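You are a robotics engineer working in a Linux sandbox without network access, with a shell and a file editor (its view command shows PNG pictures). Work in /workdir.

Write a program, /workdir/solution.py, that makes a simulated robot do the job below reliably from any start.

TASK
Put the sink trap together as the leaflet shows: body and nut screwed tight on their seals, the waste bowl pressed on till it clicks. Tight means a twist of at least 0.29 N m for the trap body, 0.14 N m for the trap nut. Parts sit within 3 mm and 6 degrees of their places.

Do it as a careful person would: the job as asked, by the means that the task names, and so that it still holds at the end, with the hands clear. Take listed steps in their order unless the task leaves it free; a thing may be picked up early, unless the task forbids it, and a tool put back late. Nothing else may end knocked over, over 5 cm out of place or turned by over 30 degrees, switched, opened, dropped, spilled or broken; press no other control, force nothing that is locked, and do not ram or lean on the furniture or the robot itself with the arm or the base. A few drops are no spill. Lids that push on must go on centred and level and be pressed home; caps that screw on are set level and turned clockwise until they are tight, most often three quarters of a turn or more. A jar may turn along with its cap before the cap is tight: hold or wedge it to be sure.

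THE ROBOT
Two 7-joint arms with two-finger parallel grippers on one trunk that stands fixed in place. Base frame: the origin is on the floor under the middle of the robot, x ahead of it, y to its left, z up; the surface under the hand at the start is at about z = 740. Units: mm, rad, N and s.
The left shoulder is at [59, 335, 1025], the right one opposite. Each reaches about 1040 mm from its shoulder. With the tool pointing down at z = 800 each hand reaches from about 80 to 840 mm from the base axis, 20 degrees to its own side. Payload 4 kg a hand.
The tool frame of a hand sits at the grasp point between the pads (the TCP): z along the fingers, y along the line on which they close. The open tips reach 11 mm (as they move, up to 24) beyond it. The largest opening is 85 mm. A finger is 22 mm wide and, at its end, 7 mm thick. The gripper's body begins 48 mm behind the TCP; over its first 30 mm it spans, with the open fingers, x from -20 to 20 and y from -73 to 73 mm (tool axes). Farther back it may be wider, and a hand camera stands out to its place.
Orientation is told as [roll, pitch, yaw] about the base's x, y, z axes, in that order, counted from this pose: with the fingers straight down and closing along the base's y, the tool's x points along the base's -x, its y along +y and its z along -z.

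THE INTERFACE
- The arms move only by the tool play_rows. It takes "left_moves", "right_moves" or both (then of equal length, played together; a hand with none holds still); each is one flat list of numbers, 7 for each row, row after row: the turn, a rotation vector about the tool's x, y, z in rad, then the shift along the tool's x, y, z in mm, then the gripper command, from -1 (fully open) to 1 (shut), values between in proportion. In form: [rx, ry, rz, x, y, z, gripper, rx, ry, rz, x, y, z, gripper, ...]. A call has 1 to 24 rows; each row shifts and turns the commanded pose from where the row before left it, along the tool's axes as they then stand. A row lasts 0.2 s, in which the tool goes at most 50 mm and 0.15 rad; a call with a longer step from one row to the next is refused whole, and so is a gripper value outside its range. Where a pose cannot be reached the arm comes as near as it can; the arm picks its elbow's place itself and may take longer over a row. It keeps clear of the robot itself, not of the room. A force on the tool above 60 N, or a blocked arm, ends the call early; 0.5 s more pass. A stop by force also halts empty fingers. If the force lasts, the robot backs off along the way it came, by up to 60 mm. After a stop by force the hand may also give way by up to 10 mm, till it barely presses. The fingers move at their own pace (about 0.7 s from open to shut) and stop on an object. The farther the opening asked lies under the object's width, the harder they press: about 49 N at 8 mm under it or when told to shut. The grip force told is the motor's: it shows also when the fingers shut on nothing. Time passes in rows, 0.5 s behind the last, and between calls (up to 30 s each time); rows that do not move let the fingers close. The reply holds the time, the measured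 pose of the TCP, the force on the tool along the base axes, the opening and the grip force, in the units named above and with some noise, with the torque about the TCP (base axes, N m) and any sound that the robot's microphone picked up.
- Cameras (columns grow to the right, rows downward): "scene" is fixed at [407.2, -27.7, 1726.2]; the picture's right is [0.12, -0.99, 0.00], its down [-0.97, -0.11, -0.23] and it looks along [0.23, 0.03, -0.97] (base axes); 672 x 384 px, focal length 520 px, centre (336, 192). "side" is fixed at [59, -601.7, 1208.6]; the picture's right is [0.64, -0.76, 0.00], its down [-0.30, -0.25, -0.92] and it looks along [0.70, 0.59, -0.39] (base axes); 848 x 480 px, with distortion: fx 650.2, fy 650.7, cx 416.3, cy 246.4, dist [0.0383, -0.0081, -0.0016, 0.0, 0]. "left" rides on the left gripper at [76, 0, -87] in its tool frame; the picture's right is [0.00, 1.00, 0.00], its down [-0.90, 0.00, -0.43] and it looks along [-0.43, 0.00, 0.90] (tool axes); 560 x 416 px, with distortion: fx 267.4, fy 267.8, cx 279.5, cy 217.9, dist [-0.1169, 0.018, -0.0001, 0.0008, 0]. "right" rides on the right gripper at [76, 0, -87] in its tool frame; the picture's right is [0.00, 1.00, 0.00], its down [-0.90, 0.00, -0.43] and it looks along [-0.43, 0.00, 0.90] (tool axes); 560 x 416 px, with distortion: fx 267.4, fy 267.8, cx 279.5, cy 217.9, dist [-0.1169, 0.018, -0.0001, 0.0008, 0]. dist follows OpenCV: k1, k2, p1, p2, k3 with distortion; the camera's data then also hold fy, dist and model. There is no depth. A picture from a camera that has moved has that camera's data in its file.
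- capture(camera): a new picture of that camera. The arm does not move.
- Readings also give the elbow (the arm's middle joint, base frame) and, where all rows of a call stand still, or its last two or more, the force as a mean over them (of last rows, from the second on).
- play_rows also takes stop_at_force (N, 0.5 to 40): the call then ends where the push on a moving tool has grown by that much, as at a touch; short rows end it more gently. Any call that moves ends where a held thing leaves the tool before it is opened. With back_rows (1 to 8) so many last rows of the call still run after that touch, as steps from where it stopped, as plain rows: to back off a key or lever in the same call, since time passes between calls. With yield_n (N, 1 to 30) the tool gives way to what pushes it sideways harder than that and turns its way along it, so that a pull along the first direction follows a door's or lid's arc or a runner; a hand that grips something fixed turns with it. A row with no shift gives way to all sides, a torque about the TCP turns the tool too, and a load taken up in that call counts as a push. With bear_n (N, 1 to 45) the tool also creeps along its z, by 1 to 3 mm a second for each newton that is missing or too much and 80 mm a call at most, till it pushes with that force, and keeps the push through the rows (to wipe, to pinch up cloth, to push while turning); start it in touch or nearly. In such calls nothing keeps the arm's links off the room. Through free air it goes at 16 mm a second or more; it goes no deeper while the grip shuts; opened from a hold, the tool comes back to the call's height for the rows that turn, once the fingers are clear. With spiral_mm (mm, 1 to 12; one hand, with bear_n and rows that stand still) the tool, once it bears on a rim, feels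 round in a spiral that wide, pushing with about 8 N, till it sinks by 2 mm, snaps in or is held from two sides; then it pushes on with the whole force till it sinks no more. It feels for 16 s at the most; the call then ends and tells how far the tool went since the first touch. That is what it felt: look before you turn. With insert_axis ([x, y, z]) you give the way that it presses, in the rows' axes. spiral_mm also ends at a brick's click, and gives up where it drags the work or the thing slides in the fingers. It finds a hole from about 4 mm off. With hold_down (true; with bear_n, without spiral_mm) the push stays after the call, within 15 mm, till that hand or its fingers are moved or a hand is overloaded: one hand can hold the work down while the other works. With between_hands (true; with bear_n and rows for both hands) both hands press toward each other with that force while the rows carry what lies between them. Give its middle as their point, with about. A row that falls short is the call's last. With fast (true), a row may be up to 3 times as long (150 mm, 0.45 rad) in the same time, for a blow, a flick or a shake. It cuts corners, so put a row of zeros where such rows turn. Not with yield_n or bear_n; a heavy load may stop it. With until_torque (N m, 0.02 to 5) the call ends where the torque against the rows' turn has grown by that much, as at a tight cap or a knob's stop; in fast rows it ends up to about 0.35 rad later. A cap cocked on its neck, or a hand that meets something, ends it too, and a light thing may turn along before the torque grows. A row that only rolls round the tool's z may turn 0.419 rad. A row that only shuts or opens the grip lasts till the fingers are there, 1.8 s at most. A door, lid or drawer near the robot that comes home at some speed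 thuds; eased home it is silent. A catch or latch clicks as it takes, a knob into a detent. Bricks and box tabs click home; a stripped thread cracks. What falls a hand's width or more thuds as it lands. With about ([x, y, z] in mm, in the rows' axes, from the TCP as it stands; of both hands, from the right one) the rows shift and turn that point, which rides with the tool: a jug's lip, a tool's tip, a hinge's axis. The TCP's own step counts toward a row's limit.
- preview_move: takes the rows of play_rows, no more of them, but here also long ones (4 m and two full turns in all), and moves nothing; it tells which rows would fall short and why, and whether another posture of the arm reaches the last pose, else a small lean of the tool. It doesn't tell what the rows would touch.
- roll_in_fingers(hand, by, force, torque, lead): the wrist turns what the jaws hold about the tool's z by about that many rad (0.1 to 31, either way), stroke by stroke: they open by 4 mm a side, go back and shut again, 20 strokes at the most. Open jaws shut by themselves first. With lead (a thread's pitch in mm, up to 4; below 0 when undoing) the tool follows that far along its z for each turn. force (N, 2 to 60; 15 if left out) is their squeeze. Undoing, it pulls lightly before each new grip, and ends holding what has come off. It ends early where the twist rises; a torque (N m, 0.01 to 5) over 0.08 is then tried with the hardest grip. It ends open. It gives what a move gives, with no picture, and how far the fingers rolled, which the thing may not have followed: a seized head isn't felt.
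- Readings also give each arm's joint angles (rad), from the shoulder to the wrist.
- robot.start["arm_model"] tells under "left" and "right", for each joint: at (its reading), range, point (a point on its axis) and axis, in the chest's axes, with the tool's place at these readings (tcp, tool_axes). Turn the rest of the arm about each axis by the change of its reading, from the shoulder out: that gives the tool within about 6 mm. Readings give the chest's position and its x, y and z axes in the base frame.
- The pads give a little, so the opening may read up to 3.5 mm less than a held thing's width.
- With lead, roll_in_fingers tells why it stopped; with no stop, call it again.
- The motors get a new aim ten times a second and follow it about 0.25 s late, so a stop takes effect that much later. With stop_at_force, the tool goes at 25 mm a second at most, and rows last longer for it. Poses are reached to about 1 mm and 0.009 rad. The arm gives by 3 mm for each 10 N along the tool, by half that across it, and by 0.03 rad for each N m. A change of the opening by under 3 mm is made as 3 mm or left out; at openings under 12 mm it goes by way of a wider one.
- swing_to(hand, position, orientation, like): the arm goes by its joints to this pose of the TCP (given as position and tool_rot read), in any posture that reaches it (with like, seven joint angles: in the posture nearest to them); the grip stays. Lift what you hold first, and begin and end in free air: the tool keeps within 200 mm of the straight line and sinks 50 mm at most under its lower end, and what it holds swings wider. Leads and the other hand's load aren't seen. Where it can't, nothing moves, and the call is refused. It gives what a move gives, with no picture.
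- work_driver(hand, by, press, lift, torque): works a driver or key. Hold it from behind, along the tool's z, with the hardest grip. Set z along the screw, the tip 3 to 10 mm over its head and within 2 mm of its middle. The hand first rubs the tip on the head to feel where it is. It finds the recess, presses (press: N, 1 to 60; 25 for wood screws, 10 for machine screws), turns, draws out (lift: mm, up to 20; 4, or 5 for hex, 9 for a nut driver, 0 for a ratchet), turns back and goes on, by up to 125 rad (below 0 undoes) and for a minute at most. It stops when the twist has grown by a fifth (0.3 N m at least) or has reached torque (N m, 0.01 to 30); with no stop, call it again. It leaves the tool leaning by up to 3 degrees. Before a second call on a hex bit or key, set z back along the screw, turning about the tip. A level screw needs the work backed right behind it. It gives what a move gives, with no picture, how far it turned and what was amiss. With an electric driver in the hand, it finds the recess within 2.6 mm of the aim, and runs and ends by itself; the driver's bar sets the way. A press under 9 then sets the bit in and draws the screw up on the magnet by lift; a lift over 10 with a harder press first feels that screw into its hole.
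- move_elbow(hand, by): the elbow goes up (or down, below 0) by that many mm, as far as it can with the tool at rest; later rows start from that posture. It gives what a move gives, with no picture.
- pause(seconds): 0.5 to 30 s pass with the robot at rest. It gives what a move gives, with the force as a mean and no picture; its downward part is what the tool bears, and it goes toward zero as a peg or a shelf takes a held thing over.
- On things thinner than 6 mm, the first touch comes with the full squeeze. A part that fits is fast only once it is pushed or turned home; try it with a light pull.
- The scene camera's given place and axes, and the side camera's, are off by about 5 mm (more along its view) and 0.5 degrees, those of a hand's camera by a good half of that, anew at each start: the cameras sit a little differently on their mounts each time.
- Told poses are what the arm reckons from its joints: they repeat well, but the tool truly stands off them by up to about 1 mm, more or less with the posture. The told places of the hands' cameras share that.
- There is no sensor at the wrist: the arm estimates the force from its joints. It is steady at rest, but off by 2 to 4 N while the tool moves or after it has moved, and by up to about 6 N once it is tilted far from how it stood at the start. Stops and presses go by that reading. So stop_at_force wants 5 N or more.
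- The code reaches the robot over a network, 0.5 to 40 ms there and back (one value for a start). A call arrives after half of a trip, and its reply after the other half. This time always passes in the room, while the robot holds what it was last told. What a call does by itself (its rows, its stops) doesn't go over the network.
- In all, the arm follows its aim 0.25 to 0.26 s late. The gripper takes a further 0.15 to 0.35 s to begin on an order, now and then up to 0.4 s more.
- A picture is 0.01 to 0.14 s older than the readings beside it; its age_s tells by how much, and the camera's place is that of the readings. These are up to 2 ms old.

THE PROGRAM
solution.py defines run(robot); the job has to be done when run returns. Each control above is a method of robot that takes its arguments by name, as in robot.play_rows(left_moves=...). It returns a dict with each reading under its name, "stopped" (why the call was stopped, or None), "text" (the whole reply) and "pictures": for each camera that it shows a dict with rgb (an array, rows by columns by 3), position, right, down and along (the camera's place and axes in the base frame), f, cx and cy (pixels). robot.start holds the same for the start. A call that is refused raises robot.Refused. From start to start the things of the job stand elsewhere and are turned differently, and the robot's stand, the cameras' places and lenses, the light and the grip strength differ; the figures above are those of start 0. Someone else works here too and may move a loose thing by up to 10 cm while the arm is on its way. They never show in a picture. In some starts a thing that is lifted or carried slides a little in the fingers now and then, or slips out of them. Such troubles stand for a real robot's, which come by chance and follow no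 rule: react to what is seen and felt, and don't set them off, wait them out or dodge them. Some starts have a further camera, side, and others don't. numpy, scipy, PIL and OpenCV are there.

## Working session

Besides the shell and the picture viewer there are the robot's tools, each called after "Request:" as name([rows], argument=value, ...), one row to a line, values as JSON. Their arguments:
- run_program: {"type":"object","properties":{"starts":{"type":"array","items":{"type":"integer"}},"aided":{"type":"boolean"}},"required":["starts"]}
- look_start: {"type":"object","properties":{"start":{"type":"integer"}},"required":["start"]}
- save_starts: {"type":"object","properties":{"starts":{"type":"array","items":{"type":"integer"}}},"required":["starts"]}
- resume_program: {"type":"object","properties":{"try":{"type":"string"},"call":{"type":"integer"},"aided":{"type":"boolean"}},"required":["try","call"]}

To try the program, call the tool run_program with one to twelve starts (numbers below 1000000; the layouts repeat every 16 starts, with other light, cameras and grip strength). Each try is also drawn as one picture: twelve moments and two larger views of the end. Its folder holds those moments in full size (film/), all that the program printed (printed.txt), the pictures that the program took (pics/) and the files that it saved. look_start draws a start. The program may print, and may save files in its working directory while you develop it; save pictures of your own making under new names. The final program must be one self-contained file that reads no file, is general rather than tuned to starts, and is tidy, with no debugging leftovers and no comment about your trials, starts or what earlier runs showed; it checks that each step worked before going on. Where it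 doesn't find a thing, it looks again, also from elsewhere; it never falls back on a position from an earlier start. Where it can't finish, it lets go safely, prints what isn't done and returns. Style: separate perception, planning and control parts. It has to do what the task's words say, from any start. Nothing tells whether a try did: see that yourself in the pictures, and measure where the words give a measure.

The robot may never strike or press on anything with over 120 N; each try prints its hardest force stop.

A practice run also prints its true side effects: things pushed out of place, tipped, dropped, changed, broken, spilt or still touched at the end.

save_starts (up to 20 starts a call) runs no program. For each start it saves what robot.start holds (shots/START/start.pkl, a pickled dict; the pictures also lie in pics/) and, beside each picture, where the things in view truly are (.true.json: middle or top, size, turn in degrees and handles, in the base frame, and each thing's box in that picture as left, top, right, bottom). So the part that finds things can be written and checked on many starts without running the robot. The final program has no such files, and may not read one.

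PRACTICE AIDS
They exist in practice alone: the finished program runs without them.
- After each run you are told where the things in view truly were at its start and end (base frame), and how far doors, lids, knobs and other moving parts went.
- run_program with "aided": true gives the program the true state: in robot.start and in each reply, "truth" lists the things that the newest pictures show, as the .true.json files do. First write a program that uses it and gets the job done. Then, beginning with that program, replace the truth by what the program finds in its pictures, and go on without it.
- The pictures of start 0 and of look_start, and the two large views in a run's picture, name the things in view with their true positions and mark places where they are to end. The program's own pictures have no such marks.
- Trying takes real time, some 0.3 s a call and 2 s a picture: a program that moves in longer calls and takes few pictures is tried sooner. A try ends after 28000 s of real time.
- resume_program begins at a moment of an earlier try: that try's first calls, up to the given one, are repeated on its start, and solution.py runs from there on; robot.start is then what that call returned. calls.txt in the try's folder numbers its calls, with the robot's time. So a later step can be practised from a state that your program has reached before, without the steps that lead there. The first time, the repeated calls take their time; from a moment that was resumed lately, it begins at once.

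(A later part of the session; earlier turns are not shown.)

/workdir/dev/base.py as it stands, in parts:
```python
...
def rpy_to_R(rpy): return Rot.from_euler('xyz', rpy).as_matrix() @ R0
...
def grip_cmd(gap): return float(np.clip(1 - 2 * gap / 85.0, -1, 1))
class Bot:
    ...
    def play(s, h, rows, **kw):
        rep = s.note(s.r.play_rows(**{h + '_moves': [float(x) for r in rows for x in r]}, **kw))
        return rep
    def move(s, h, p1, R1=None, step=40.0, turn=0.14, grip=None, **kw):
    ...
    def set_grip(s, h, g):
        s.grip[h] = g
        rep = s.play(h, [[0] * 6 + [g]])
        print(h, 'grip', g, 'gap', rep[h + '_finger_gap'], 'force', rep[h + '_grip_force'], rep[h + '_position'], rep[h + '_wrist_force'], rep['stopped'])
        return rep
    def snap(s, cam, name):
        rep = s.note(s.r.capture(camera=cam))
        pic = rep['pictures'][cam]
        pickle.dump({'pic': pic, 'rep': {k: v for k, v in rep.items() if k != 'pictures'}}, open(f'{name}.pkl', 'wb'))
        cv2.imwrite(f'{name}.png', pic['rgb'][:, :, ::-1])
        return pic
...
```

View /workdir/view/a.png

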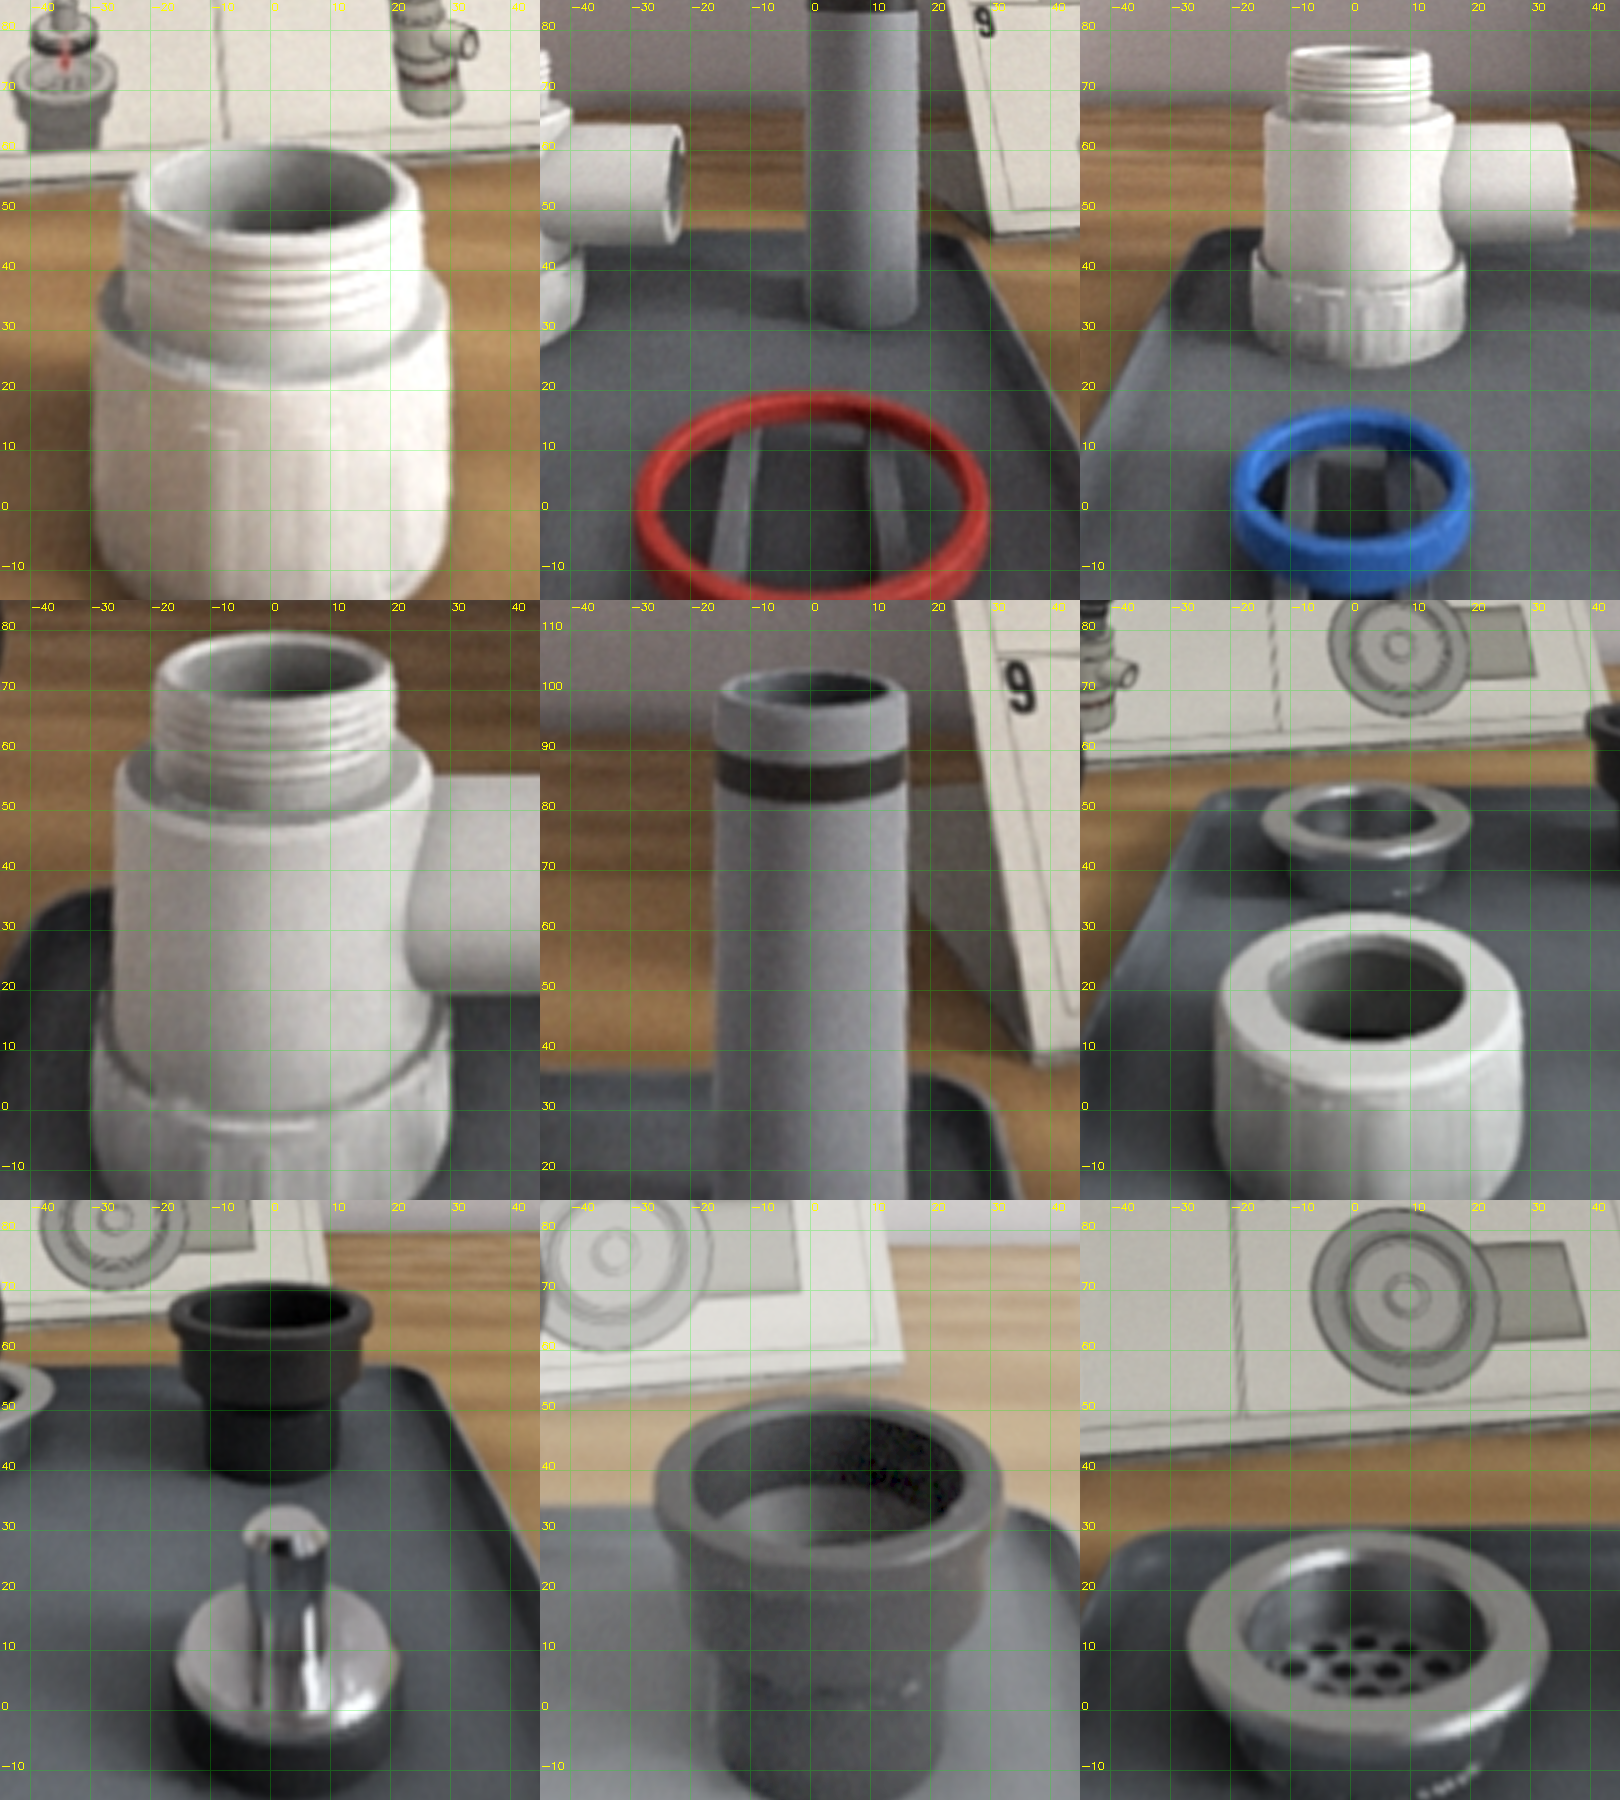

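View /workdir/view/b.png

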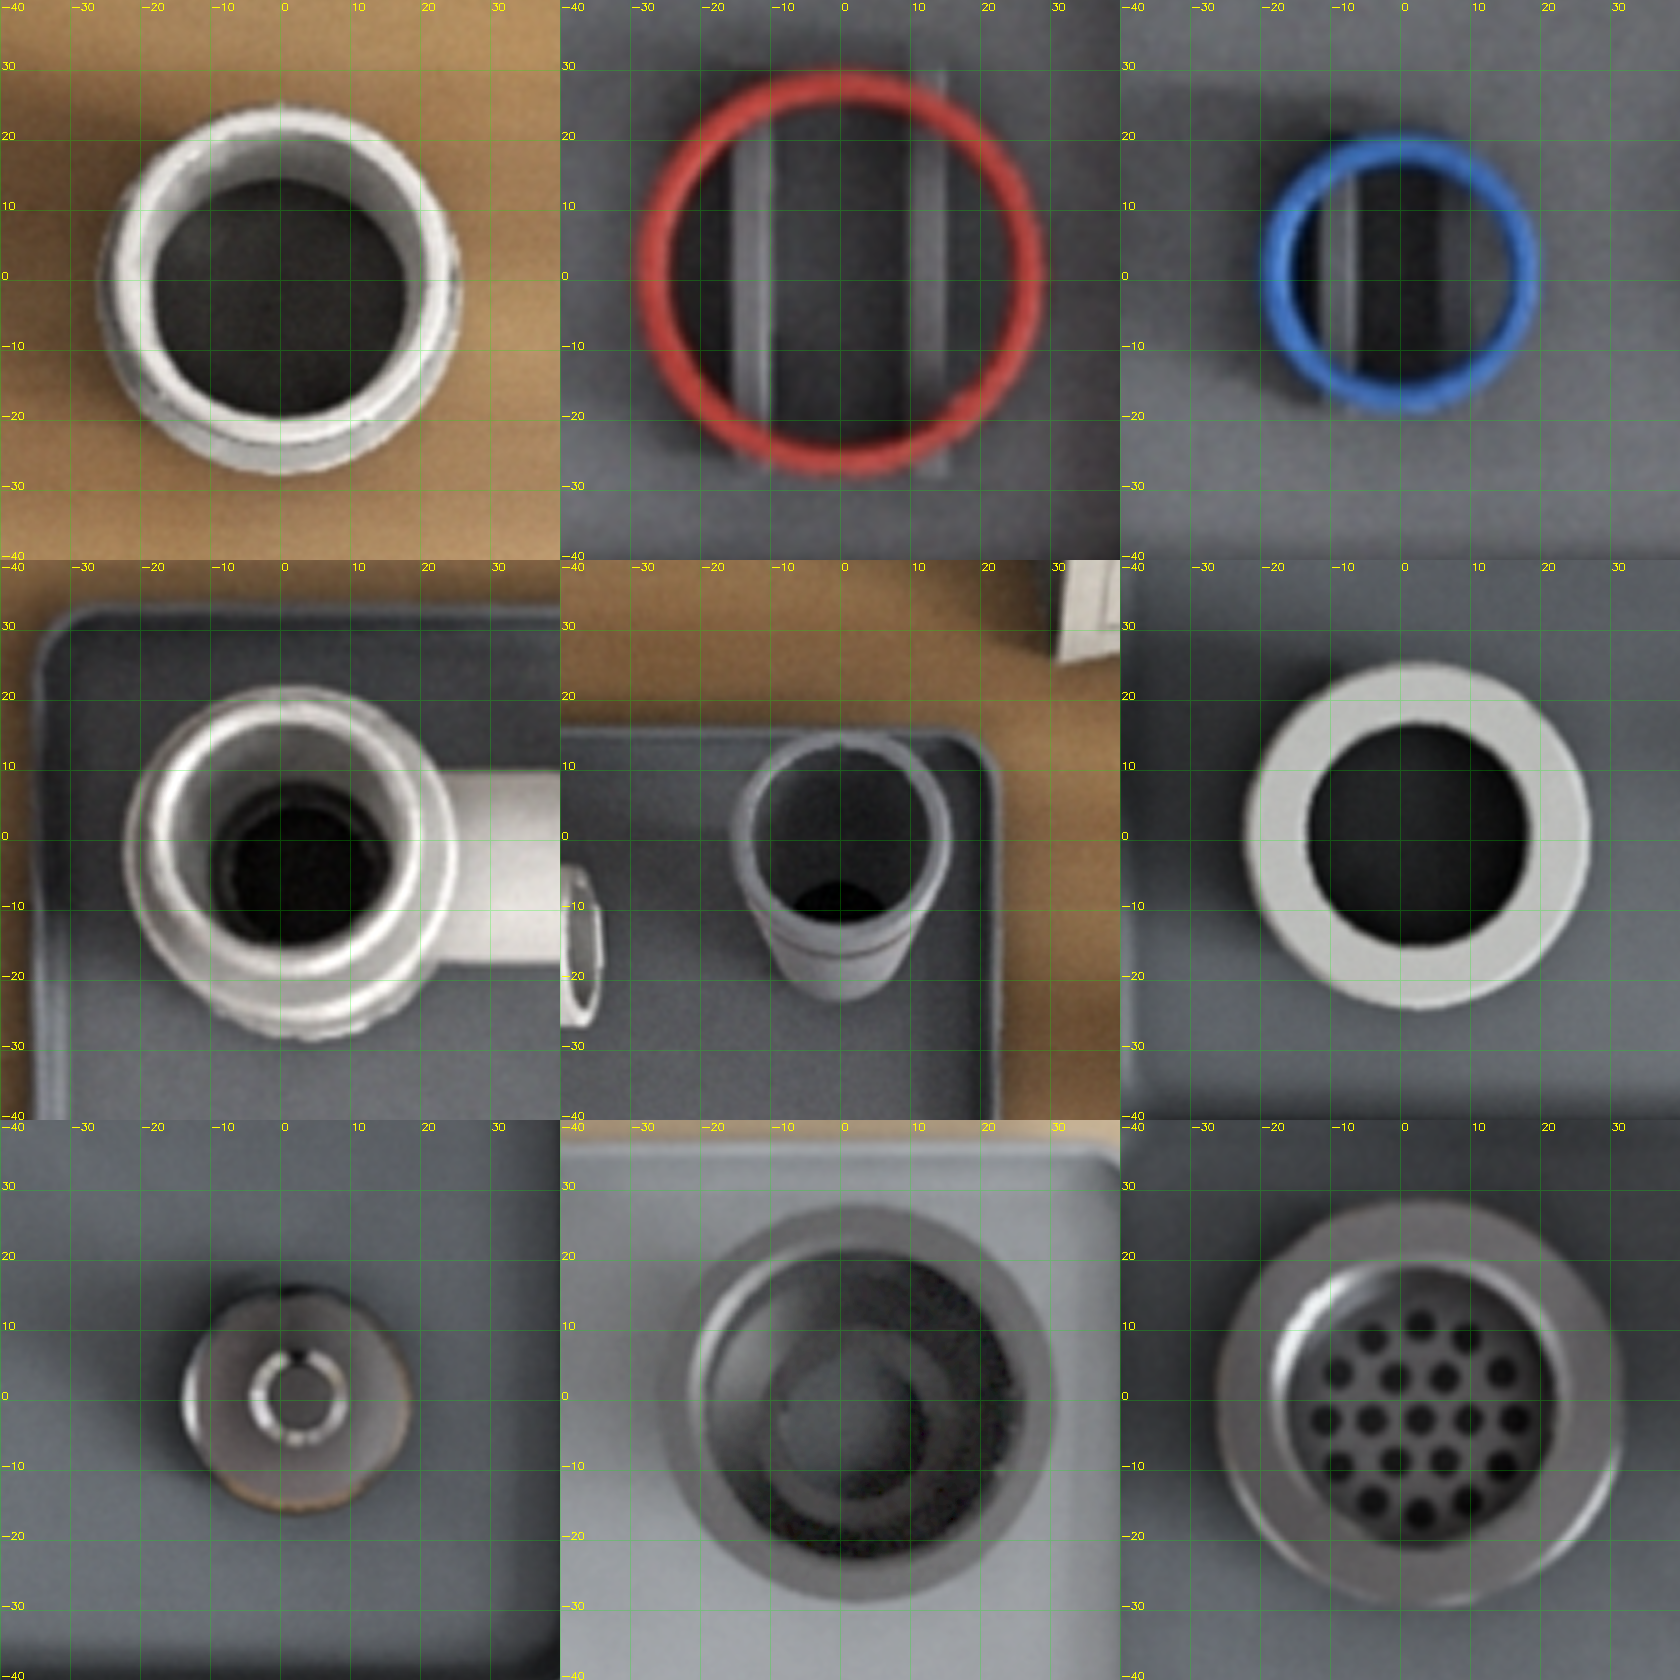

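```bash
cd /workdir; cat > dev/e3.py <<'EOF'
def run(robot):
    b = Bot(robot)
    Rd = rpy_to_R([0, 0, 0])
    h = 'left'
    b.move('right', [480, -250, 950], Rd)
    b.move(h, [587, 227, 850], Rd, grip=grip_cmd(72))
    # small-move behaviour
    for i in range(4):
        rep = b.play(h, [[0] * 6 + [b.grip[h]]]); print('zero', rep['t'], rep['left_position'], rep['left_tool_rot'], rep['left_finger_gap'])
    for i in range(6):
        rep = b.play(h, [[0, 0, 0, 0.3, 0, 0] + [b.grip[h]]]); print('x+.3', rep['t'], rep['left_position'], rep['left_tool_rot'])
    for i in range(5):
        b.move(h, [587, 227, 850], Rd)
    b.move(h, [587, 227, 768], Rd, step=20)
    b.move(h, [587, 227, 768], Rd, step=20)
    b.snap(h, 's0')
    for k, g in enumerate((63, 60, 57, 54, 51)):
        b.set_grip(h, grip_cmd(g)); b.snap(h, f's{k+1}'); print(b.truth['cup seal'])
    b.set_grip(h, grip_cmd(64)); b.snap(h, 's6')
    b.set_grip(h, grip_cmd(56.5))
    b.move(h, [587, 227, 840], Rd, step=20); b.snap(h, 's7'); print(b.truth['cup seal'])
    b.move(h, [625, 40, 840], Rd, step=20)
    b.move(h, [625, 40, 815], Rd, step=20)
    b.move(h, [625, 40, 815], Rd, step=20); b.snap(h, 's8'); print(b.truth['cup seal'])
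    rep = b.move(h, [625, 40, 796], Rd, step=2, stop_at_force=5); b.snap(h, 's9'); print(rep['text'], b.truth['cup seal'], b.truth['trap cup'])
    b.set_grip(h, grip_cmd(70))
    b.move(h, [625, 40, 840], Rd, step=20); b.snap(h, 's10'); print(b.truth['cup seal'])
    b.snap('side', 'side1')
EOF
cat dev/base.py dev/e3.py > solution.py
```

```text
(no output)
```

Request:
run_program(starts=[3], aided=true)

```text
start 3: the program ran to its end; ended at 35 s after 45 calls; force stops 0; side effects: none; picture: runs/005_start3/film.png
truly, at the start (base frame, mm): trap cup middle [625.0, 40.0, 767.0], turned 70.0 degrees; cup seal middle [587.0, 227.0, 754.0], turned -90.0 degrees; dip pipe middle [687.0, 213.0, 794.0], turned -90.0 degrees; pipe seal middle [587.0, 323.0, 755.0], turned -90.0 degrees; waste strainer middle [683.0, -129.0, 752.0], turned -90.0 degrees; waste stopper middle [587.0, -223.0, 760.0], turned -90.0 degrees; trap body middle [679.0, 308.0, 781.0], turned -90.0 degrees; trap nut middle [587.0, -127.0, 755.0], turned -90.0 degrees; waste bowl middle [683.0, -221.0, 765.0], turned -90.0 degrees; parts tray middle [635.0, -175.0, 746.0], turned -90.0 degrees; parts tray middle [635.0, 275.0, 746.0], turned -90.0 degrees; leaflet middle [889.0, -25.0, 873.0], turned -78.0 degrees
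truly, at the end (base frame, mm): trap cup middle [625.0, 40.0, 767.0], turned 70.0 degrees; cup seal middle [625.0, 40.0, 792.0], turned -90.0 degrees; dip pipe middle [687.0, 213.0, 794.0], turned -90.0 degrees; pipe seal middle [587.0, 323.0, 755.0], turned -90.0 degrees; waste strainer middle [683.0, -129.0, 752.0], turned -90.0 degrees; waste stopper middle [587.0, -223.0, 760.0], turned -90.0 degrees; trap body middle [679.0, 308.0, 781.0], turned -90.0 degrees; trap nut middle [587.0, -127.0, 755.0], turned -90.0 degrees; waste bowl middle [683.0, -221.0, 765.0], turned -90.0 degrees; parts tray middle [635.0, -175.0, 746.0], turned -90.0 degrees; parts tray middle [635.0, 275.0, 746.0], turned -90.0 degrees; leaflet middle [889.0, -25.0, 873.0], turned -78.0 degrees; drying peg middle [355.0, -261.0, 550.0], turned -90.0 degrees; parts tray middle [460.0, -285.0, 512.0], turned -90.0 degrees
58823 gap 56.8 force 0.2 [586.9, 227.7, 767.9] [-0.6, 0.5, -0.2] None
left move [587. 227. 840.] err [-0.1 -0.3  0.5] [ 0.    -0.002  0.002] F [-0.7, 0.2, -2.4] None
{'name': 'cup seal', 'centre': [586.0, 227.0, 827.0], 'size': [58.0, 58.0, 5.0], 'yaw': -90.0, 'tilt': 0, 'foot_top_z': [825.0, 830.0]}
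left move [625.  40. 840.] err [-0.3 -0.8 -1. ] [ 0.002  0.002 -0.007] F [0.0, 0.5, -0.9] None
left move [625.  40. 815.] err [-0.3  0.2 -0.7] [-0.     0.002  0.002] F [-0.1, -0.1, 0.4] None
left move [625.  40. 815.] err [-0.5  0.3  1.1] [0.    0.    0.002] F [-0.3, -0.2, -0.8] None
{'name': 'cup seal', 'centre': [624.0, 40.0, 802.0], 'size': [58.0, 58.0, 5.0], 'yaw': -90.0, 'tilt': 0, 'foot_top_z': [799.0, 805.0]}
left move [625.  40. 796.] err [ 0.2 -0.1  3.4] [-0.002 -0.003  0.002] F [-0.2, 0.6, 2.7] stopped in row 11 (left hand): the force on the tool changed by as much as was asked; the commanded pose now lies on the row's line, as far along as the tool got
t: 32.6
left_position: [625.2, 39.9, 799.4]
left_tool_rot: [-0.002, -0.003, 0.002]
left_wrist_force: [-0.2, 0.6, 2.7]
left_wrist_torque: [-0.09, -0.02, 0.05]
left_finger_gap: 57.5
left_grip_force: 30.5
left_joint angles: [0.22, 1.094, -0.642, 1.025, 0.611, 1.19, 2.337]
left_elbow: [424.1, 255.0, 1221.1]
right_position: [479.5, -250.0, 950.1]
right_tool_rot: [0.002, 0.0, 0.002]
right_wrist_force: [0.5, 1.1, 0.4]
right_wrist_torque: [-0.11, 0.33, 0.31]
right_finger_gap: 85.3
right_grip_force: 0.0
right_joint angles: [-0.319, 0.48, -0.733, 1.698, 0.353, 1.1, 2.623]
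right_elbow: [238.9, -396.0, 1399.9]
left joints allow a turn about the tool's z of: [0.873, -6.109]
chest position: [0.1, -0.2, 1025.0]
chest axes: [[1.0, 0.0, 0.0], [0.0, 1.0, 0.0], [0.0, 0.0, 1.0]]
stopped in row 11 (left hand): the force on the tool changed by as much as was asked; the commanded pose now lies on the row's line, as far along as the tool got {'name': 'cup seal', 'centre': [625.0, 40.0, 792.0], 'size': [58.0, 58.0, 5.0], 'yaw': -90.0, 'tilt': 1, 'foot_top_z': [789.0, 795.0]} {'name': 'trap cup', 'centre': [625.0, 40.0, 767.0], 'size': [58.0, 58.0, 54.0], 'yaw': 70.0, 'tilt': 0, 'foot_top_z': [740.0, 794.0]}
left grip -0.6470588235294117 gap 70.4 force 0.0 [625.2, 39.9, 799.3] [-0.1, 0.3, 1.0] None
left move [625.  40. 840.] err [-0.1  0.3  0.3] [ 0.     0.002 -0.007] F [-0.2, -0.3, -3.2] None
{'name': 'cup seal', 'centre': [625.0, 40.0, 792.0], 'size': [58.0, 58.0, 5.0], 'yaw': -90.0, 'tilt': 1, 'foot_top_z': [789.0, 795.0]}
```

```bash
cd /workdir/runs/005_start3; head -36 printed.txt | cut -c1-200; python3 - <<'EOF'
from PIL import Image
ims=[Image.open(f's{i}.png').rotate(180).crop((160,40,400,220)).resize((540,405),Image.LANCZOS) for i in (0,2,3,4,5,7,8,9,10)]
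W=Image.new('RGB',(540*3,405*3))
for k,i in enumerate(ims): W.paste(i,((k%3)*540,(k//3)*405))
W.save('../../view/a.png')
EOF
```

```text
right move [ 480. -250.  950.] err [-1.1 -0.2 -0.2] [ 0.006 -0.002  0.002] F [0.4, 1.7, 0.4] None
left move [587. 227. 850.] err [-0.1 -0.3 -0.6] [0.    0.002 0.   ] F [0.0, 0.8, -0.7] None
zero 3.6 [586.8, 227.2, 849.9] [0.0, 0.0, 0.0] 72.4
zero 4.3 [586.8, 227.2, 850.0] [0.0, 0.0, 0.0] 72.4
zero 5.0 [586.8, 227.2, 849.9] [0.0, 0.0, 0.0] 72.4
zero 5.7 [586.8, 227.2, 849.9] [0.0, 0.0, 0.0] 72.4
x+.3 6.4 [586.8, 227.2, 849.9] [0.0, 0.0, 0.0]
x+.3 7.2 [586.8, 227.2, 849.9] [0.0, 0.0, 0.0]
x+.3 7.9 [585.9, 227.6, 850.3] [0.0, 0.0, 0.0]
x+.3 8.6 [585.8, 227.5, 850.2] [0.0, 0.0, 0.0]
x+.3 9.3 [585.8, 227.5, 850.2] [0.0, 0.0, 0.0]
x+.3 10.1 [585.2, 227.2, 850.1] [0.0, -0.002, 0.0]
left move [587. 227. 850.] err [-0.3 -0.1  0. ] [0. 0. 0.] F [-0.7, 0.5, -0.2] None
left move [587. 227. 850.] err [-0.3 -0.1 -0.1] [0. 0. 0.] F [-0.7, 0.4, -0.3] None
left move [587. 227. 850.] err [-0.2 -0.1  0.1] [0. 0. 0.] F [-0.6, 0.5, -0.3] None
left move [587. 227. 850.] err [ 0.9  0.7 -0.1] [0.    0.    0.002] F [-0.4, 0.1, -0.3] None
left move [587. 227. 850.] err [-0.4  0.1 -0.2] [0. 0. 0.] F [0.0, 0.1, -0.8] None
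left move [587. 227. 768.] err [ 0.2 -0.9  0. ] [0. 0. 0.] F [-1.2, -0.6, -0.3] None
left move [587. 227. 768.] err [ 0.4  0.6 -0.2] [0. 0. 0.] F [-0.6, 0.0, 0.0] None
left grip -0.48235294117647065 gap 63.2 force 0.0 [587.4, 227.6, 767.8] [-0.6, 0.0, 0.0] None
{'name': 'cup seal', 'centre': [587.0, 227.0, 754.0], 'size': [58.0, 58.0, 5.0], 'yaw': -90.0, 'tilt': 0, 'foot_top_z': [752.0, 757.0]}
left grip -0.41176470588235303 gap 60.5 force 0.0 [587.4, 227.6, 767.8] [-0.5, 0.0, -0.1] None
{'name': 'cup seal', 'centre': [587.0, 227.0, 754.0], 'size': [58.0, 58.0, 5.0], 'yaw': -90.0, 'tilt': 0, 'foot_top_z': [752.0, 757.0]}
left grip -0.3411764705882352 gap 57.5 force 0.3 [587.4, 227.6, 767.7] [-0.5, 0.0, 0.0] None
{'name': 'cup seal', 'centre': [587.0, 228.0, 755.0], 'size': [58.0, 58.0, 5.0], 'yaw': -90.0, 'tilt': 0, 'foot_top_z': [752.0, 757.0]}
left grip -0.2705882352941176 gap 52.7 force 0.0 [587.4, 227.6, 767.9] [-1.2, -0.2, -0.3] None
{'name': 'cup seal', 'centre': [587.0, 228.0, 754.0], 'size': [58.0, 58.0, 5.0], 'yaw': -90.0, 'tilt': 0, 'foot_top_z': [752.0, 757.0]}
left grip -0.19999999999999996 gap 50.0 force 0.6 [586.9, 227.7, 767.9] [-0.6, 0.7, -0.1] None
{'name': 'cup seal', 'centre': [587.0, 228.0, 754.0], 'size': [58.0, 58.0, 5.0], 'yaw': -90.0, 'tilt': 0, 'foot_top_z': [752.0, 757.0]}
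left grip -0.5058823529411764 gap 63.6 force 0.1 [586.9, 227.7, 767.9] [-0.5, 0.5, -0.3] None
left grip -0.3294117647058823 gap 56.8 force 0.2 [586.9, 227.7, 767.9] [-0.6, 0.5, -0.2] None
left move [587. 227. 840.] err [-0.1 -0.3  0.5] [ 0.    -0.002  0.002] F [-0.7, 0.2, -2.4] None
{'name': 'cup seal', 'centre': [586.0, 227.0, 827.0], 'size': [58.0, 58.0, 5.0], 'yaw': -90.0, 'tilt': 0, 'foot_top_z': [825.0, 830.0]}
left move [625.  40. 840.] err [-0.3 -0.8 -1. ] [ 0.002  0.002 -0.007] F [0.0, 0.5, -0.9] None
left move [625.  40. 815.] err [-0.3  0.2 -0.7] [-0.     0.002  0.002] F [-0.1, -0.1, 0.4] None
left move [625.  40. 815.] err [-0.5  0.3  1.1] [0.    0.    0.002] F [-0.3, -0.2, -0.8] None
```

View /workdir/view/a.png

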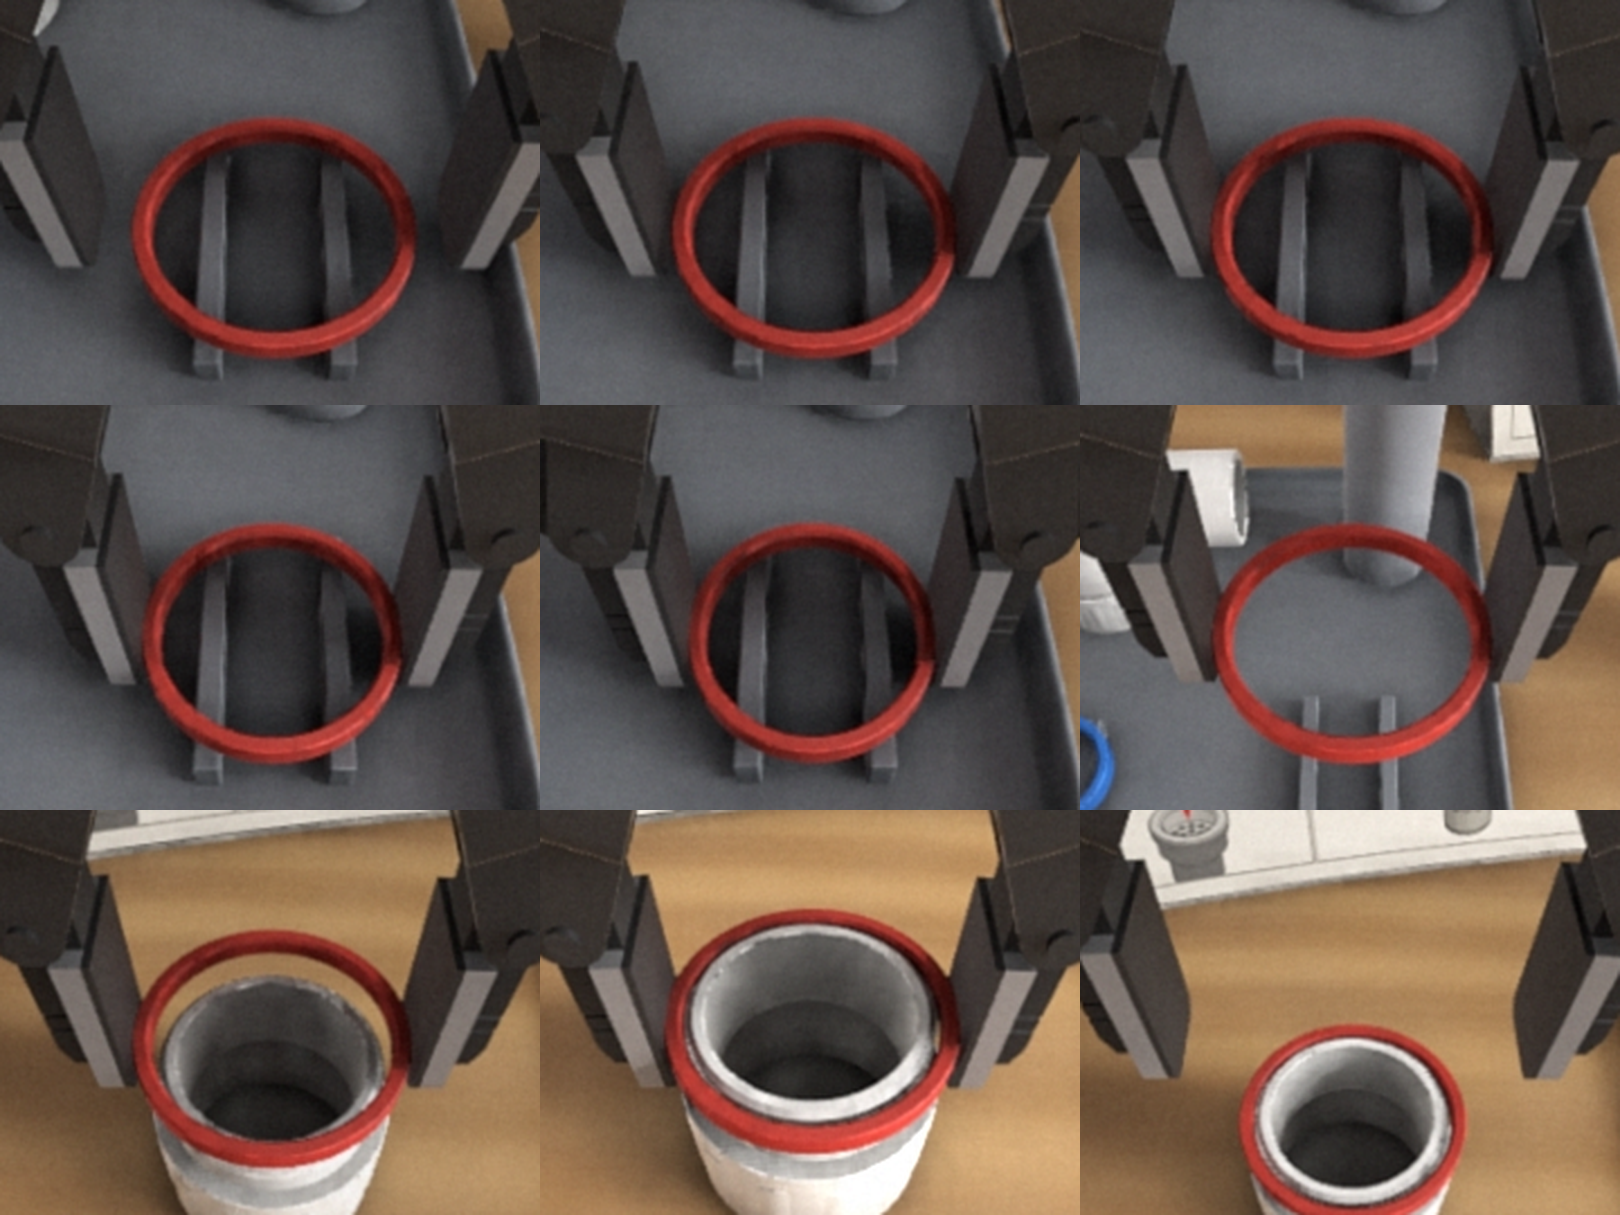

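View /workdir/runs/005_start3/film.png

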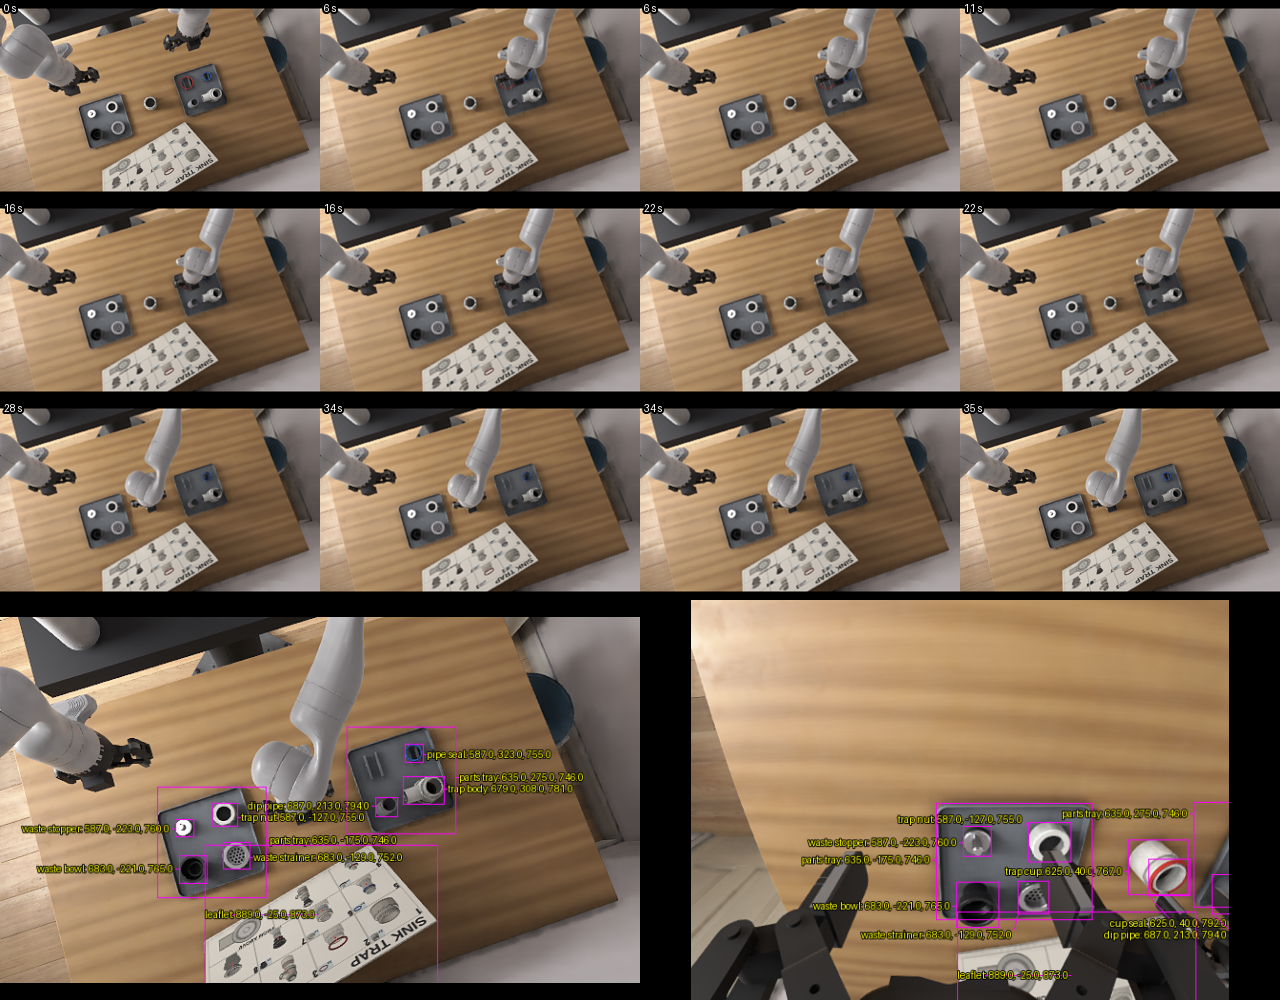

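```bash
cd /workdir; ls . dev runs; tail -8 runs/005_start3/calls.txt; cat > dev/e4.py <<'EOF'
def run(robot):
    b = Bot(robot)
    Rd = rpy_to_R([0, 0, 0])
    h = 'left'
    b.grip[h] = grip_cmd(70)
    b.set_grip(h, grip_cmd(51.5))
    b.move(h, [625, 40, 822], Rd, step=10)
    b.snap(h, 's0')
    for k in range(11):
        rep = b.play(h, [[0, 0, 0, 0, 0, 2.0, b.grip[h]]] + [[0] * 6 + [b.grip[h]]] * 2, stop_at_force=20)
        b.snap(h, f's{k+1}')
        print(rep['left_position'], rep['left_wrist_force'], rep['left_finger_gap'], rep['left_grip_force'], rep['stopped'], b.truth['cup seal'])
    b.set_grip(h, grip_cmd(70))
    b.move(h, [625, 40, 840], Rd, step=20); b.snap(h, 's20'); print(b.truth['cup seal'])
EOF
cat dev/base.py dev/e4.py > solution.py
```

```text
.:
dev
pics
runs
shots
solution.py
start0
view

dev:
base.py
e1.py
e2.py
e3.py
geo.py
m1.py
mos.py

runs:
002_start3
003_start3
004_start3
005_start3
38 29.7 s play_rows
39 29.7 s capture
40 32.6 s play_rows
41 32.6 s capture
42 33.8 s play_rows
43 34.9 s play_rows
44 34.9 s capture
45 34.9 s capture
```

Request:
resume_program(try="runs/005_start3", call=44, aided=true)

```text
start 3: the program ran to its end; ended at 52 s after 28 calls; force stops 0; side effects: none; picture: runs/006_start3/film.png
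truly, at the start (base frame, mm): trap cup middle [625.0, 40.0, 767.0], turned 70.0 degrees; cup seal middle [587.0, 227.0, 754.0], turned -90.0 degrees; dip pipe middle [687.0, 213.0, 794.0], turned -90.0 degrees; pipe seal middle [587.0, 323.0, 755.0], turned -90.0 degrees; waste strainer middle [683.0, -129.0, 752.0], turned -90.0 degrees; waste stopper middle [587.0, -223.0, 760.0], turned -90.0 degrees; trap body middle [679.0, 308.0, 781.0], turned -90.0 degrees; trap nut middle [587.0, -127.0, 755.0], turned -90.0 degrees; waste bowl middle [683.0, -221.0, 765.0], turned -90.0 degrees; parts tray middle [635.0, -175.0, 746.0], turned -90.0 degrees; parts tray middle [635.0, 275.0, 746.0], turned -90.0 degrees; leaflet middle [889.0, -25.0, 873.0], turned -78.0 degrees
truly, at the end (base frame, mm): trap cup middle [625.0, 40.0, 767.0], turned 70.0 degrees; cup seal middle [626.0, 39.0, 782.0], turned -90.0 degrees; dip pipe middle [687.0, 213.0, 794.0], turned -90.0 degrees; pipe seal middle [587.0, 323.0, 755.0], turned -90.0 degrees; waste strainer middle [683.0, -129.0, 752.0], turned -90.0 degrees; waste stopper middle [587.0, -223.0, 760.0], turned -90.0 degrees; trap body middle [679.0, 308.0, 781.0], turned -90.0 degrees; trap nut middle [587.0, -127.0, 755.0], turned -90.0 degrees; waste bowl middle [683.0, -221.0, 765.0], turned -90.0 degrees; parts tray middle [635.0, -175.0, 746.0], turned -90.0 degrees; parts tray middle [635.0, 275.0, 746.0], turned -90.0 degrees; leaflet middle [889.0, -25.0, 873.0], turned -78.0 degrees; drying peg middle [355.0, -261.0, 550.0], turned -90.0 degrees; parts tray middle [460.0, -285.0, 512.0], turned -90.0 degrees
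, -0.2, -3.2] None
left move [625.  40. 822.] err [-0.9 -0.4 -0.7] [-0.     0.003  0.002] F [-0.6, 0.1, -1.4] None
[624.4, 40.0, 820.4] [-0.2, 0.3, -0.1] 51.7 0.0 None {'name': 'cup seal', 'centre': [625.0, 40.0, 792.0], 'size': [58.0, 58.0, 5.0], 'yaw': -90.0, 'tilt': 1, 'foot_top_z': [789.0, 795.0]}
[624.7, 40.5, 818.1] [-1.3, -0.1, 0.0] 51.7 0.0 None {'name': 'cup seal', 'centre': [625.0, 40.0, 792.0], 'size': [58.0, 58.0, 5.0], 'yaw': -90.0, 'tilt': 1, 'foot_top_z': [789.0, 795.0]}
[624.7, 40.6, 816.1] [0.6, 1.9, -0.8] 51.7 0.0 None {'name': 'cup seal', 'centre': [625.0, 40.0, 792.0], 'size': [58.0, 58.0, 5.0], 'yaw': -90.0, 'tilt': 1, 'foot_top_z': [789.0, 795.0]}
[625.0, 40.1, 815.2] [-0.8, 1.4, 0.7] 51.7 0.6 None {'name': 'cup seal', 'centre': [625.0, 40.0, 792.0], 'size': [58.0, 58.0, 5.0], 'yaw': -90.0, 'tilt': 0, 'foot_top_z': [789.0, 795.0]}
[625.1, 40.1, 814.8] [-1.5, 1.6, 3.2] 51.7 0.9 None {'name': 'cup seal', 'centre': [625.0, 40.0, 792.0], 'size': [58.0, 58.0, 5.0], 'yaw': -90.0, 'tilt': 0, 'foot_top_z': [789.0, 795.0]}
[625.4, 40.0, 814.2] [-1.9, 1.4, 5.3] 51.7 1.0 None {'name': 'cup seal', 'centre': [625.0, 39.0, 791.0], 'size': [58.0, 58.0, 5.0], 'yaw': -90.0, 'tilt': 0, 'foot_top_z': [788.0, 794.0]}
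[625.8, 39.6, 812.9] [-1.4, 0.9, 6.4] 51.7 0.6 None {'name': 'cup seal', 'centre': [625.0, 39.0, 790.0], 'size': [58.0, 58.0, 5.0], 'yaw': -90.0, 'tilt': 0, 'foot_top_z': [787.0, 793.0]}
[625.8, 39.2, 810.8] [-0.9, 0.3, 6.4] 51.7 0.8 None {'name': 'cup seal', 'centre': [625.0, 39.0, 788.0], 'size': [58.0, 58.0, 5.0], 'yaw': -90.0, 'tilt': 0, 'foot_top_z': [785.0, 791.0]}
[625.9, 39.3, 808.9] [-0.8, -0.1, 6.9] 51.7 0.9 None {'name': 'cup seal', 'centre': [626.0, 39.0, 786.0], 'size': [58.0, 58.0, 5.0], 'yaw': -90.0, 'tilt': 0, 'foot_top_z': [783.0, 789.0]}
[626.1, 39.2, 806.9] [-0.5, -0.4, 7.5] 51.7 0.7 None {'name': 'cup seal', 'centre': [626.0, 39.0, 784.0], 'size': [58.0, 58.0, 5.0], 'yaw': -90.0, 'tilt': 0, 'foot_top_z': [781.0, 787.0]}
[626.3, 38.9, 804.9] [-0.5, 0.5, 7.0] 51.7 1.2 None {'name': 'cup seal', 'centre': [626.0, 38.0, 782.0], 'size': [58.0, 58.0, 5.0], 'yaw': -90.0, 'tilt': 0, 'foot_top_z': [779.0, 785.0]}
left grip -0.6470588235294117 gap 70.4 force 0.0 [626.1, 39.1, 805.0] [-0.5, 0.0, -0.4] None
left move [625.  40. 840.] err [-0.8  1.2 -6.2] [-0.002 -0.002  0.002] F [0.1, -0.8, -1.4] None
{'name': 'cup seal', 'centre': [626.0, 39.0, 782.0], 'size': [58.0, 58.0, 5.0], 'yaw': -90.0, 'tilt': 0, 'foot_top_z': [779.0, 785.0]}
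```

```bash
cd /workdir/runs/006_start3; cat > ../../dev/crop.py <<'EOF'
import sys
from PIL import Image
cols=int(sys.argv[1]); box=tuple(map(int,sys.argv[2].split(','))); sc=float(sys.argv[3])
ims=[Image.open(f).convert('RGB').rotate(180).crop(box) for f in sys.argv[4:]]
w,h=int(ims[0].width*sc),int(ims[0].height*sc)
W=Image.new('RGB',(w*cols,h*((len(ims)+cols-1)//cols)))
for k,i in enumerate(ims): W.paste(i.resize((w,h),Image.LANCZOS),((k%cols)*w,(k//cols)*h))
W.save('/workdir/view/a.png')
EOF
python3 ../../dev/crop.py 3 170,50,390,240 2 s0.png s7.png s11.png s20.png
```

```text
(no output)
```

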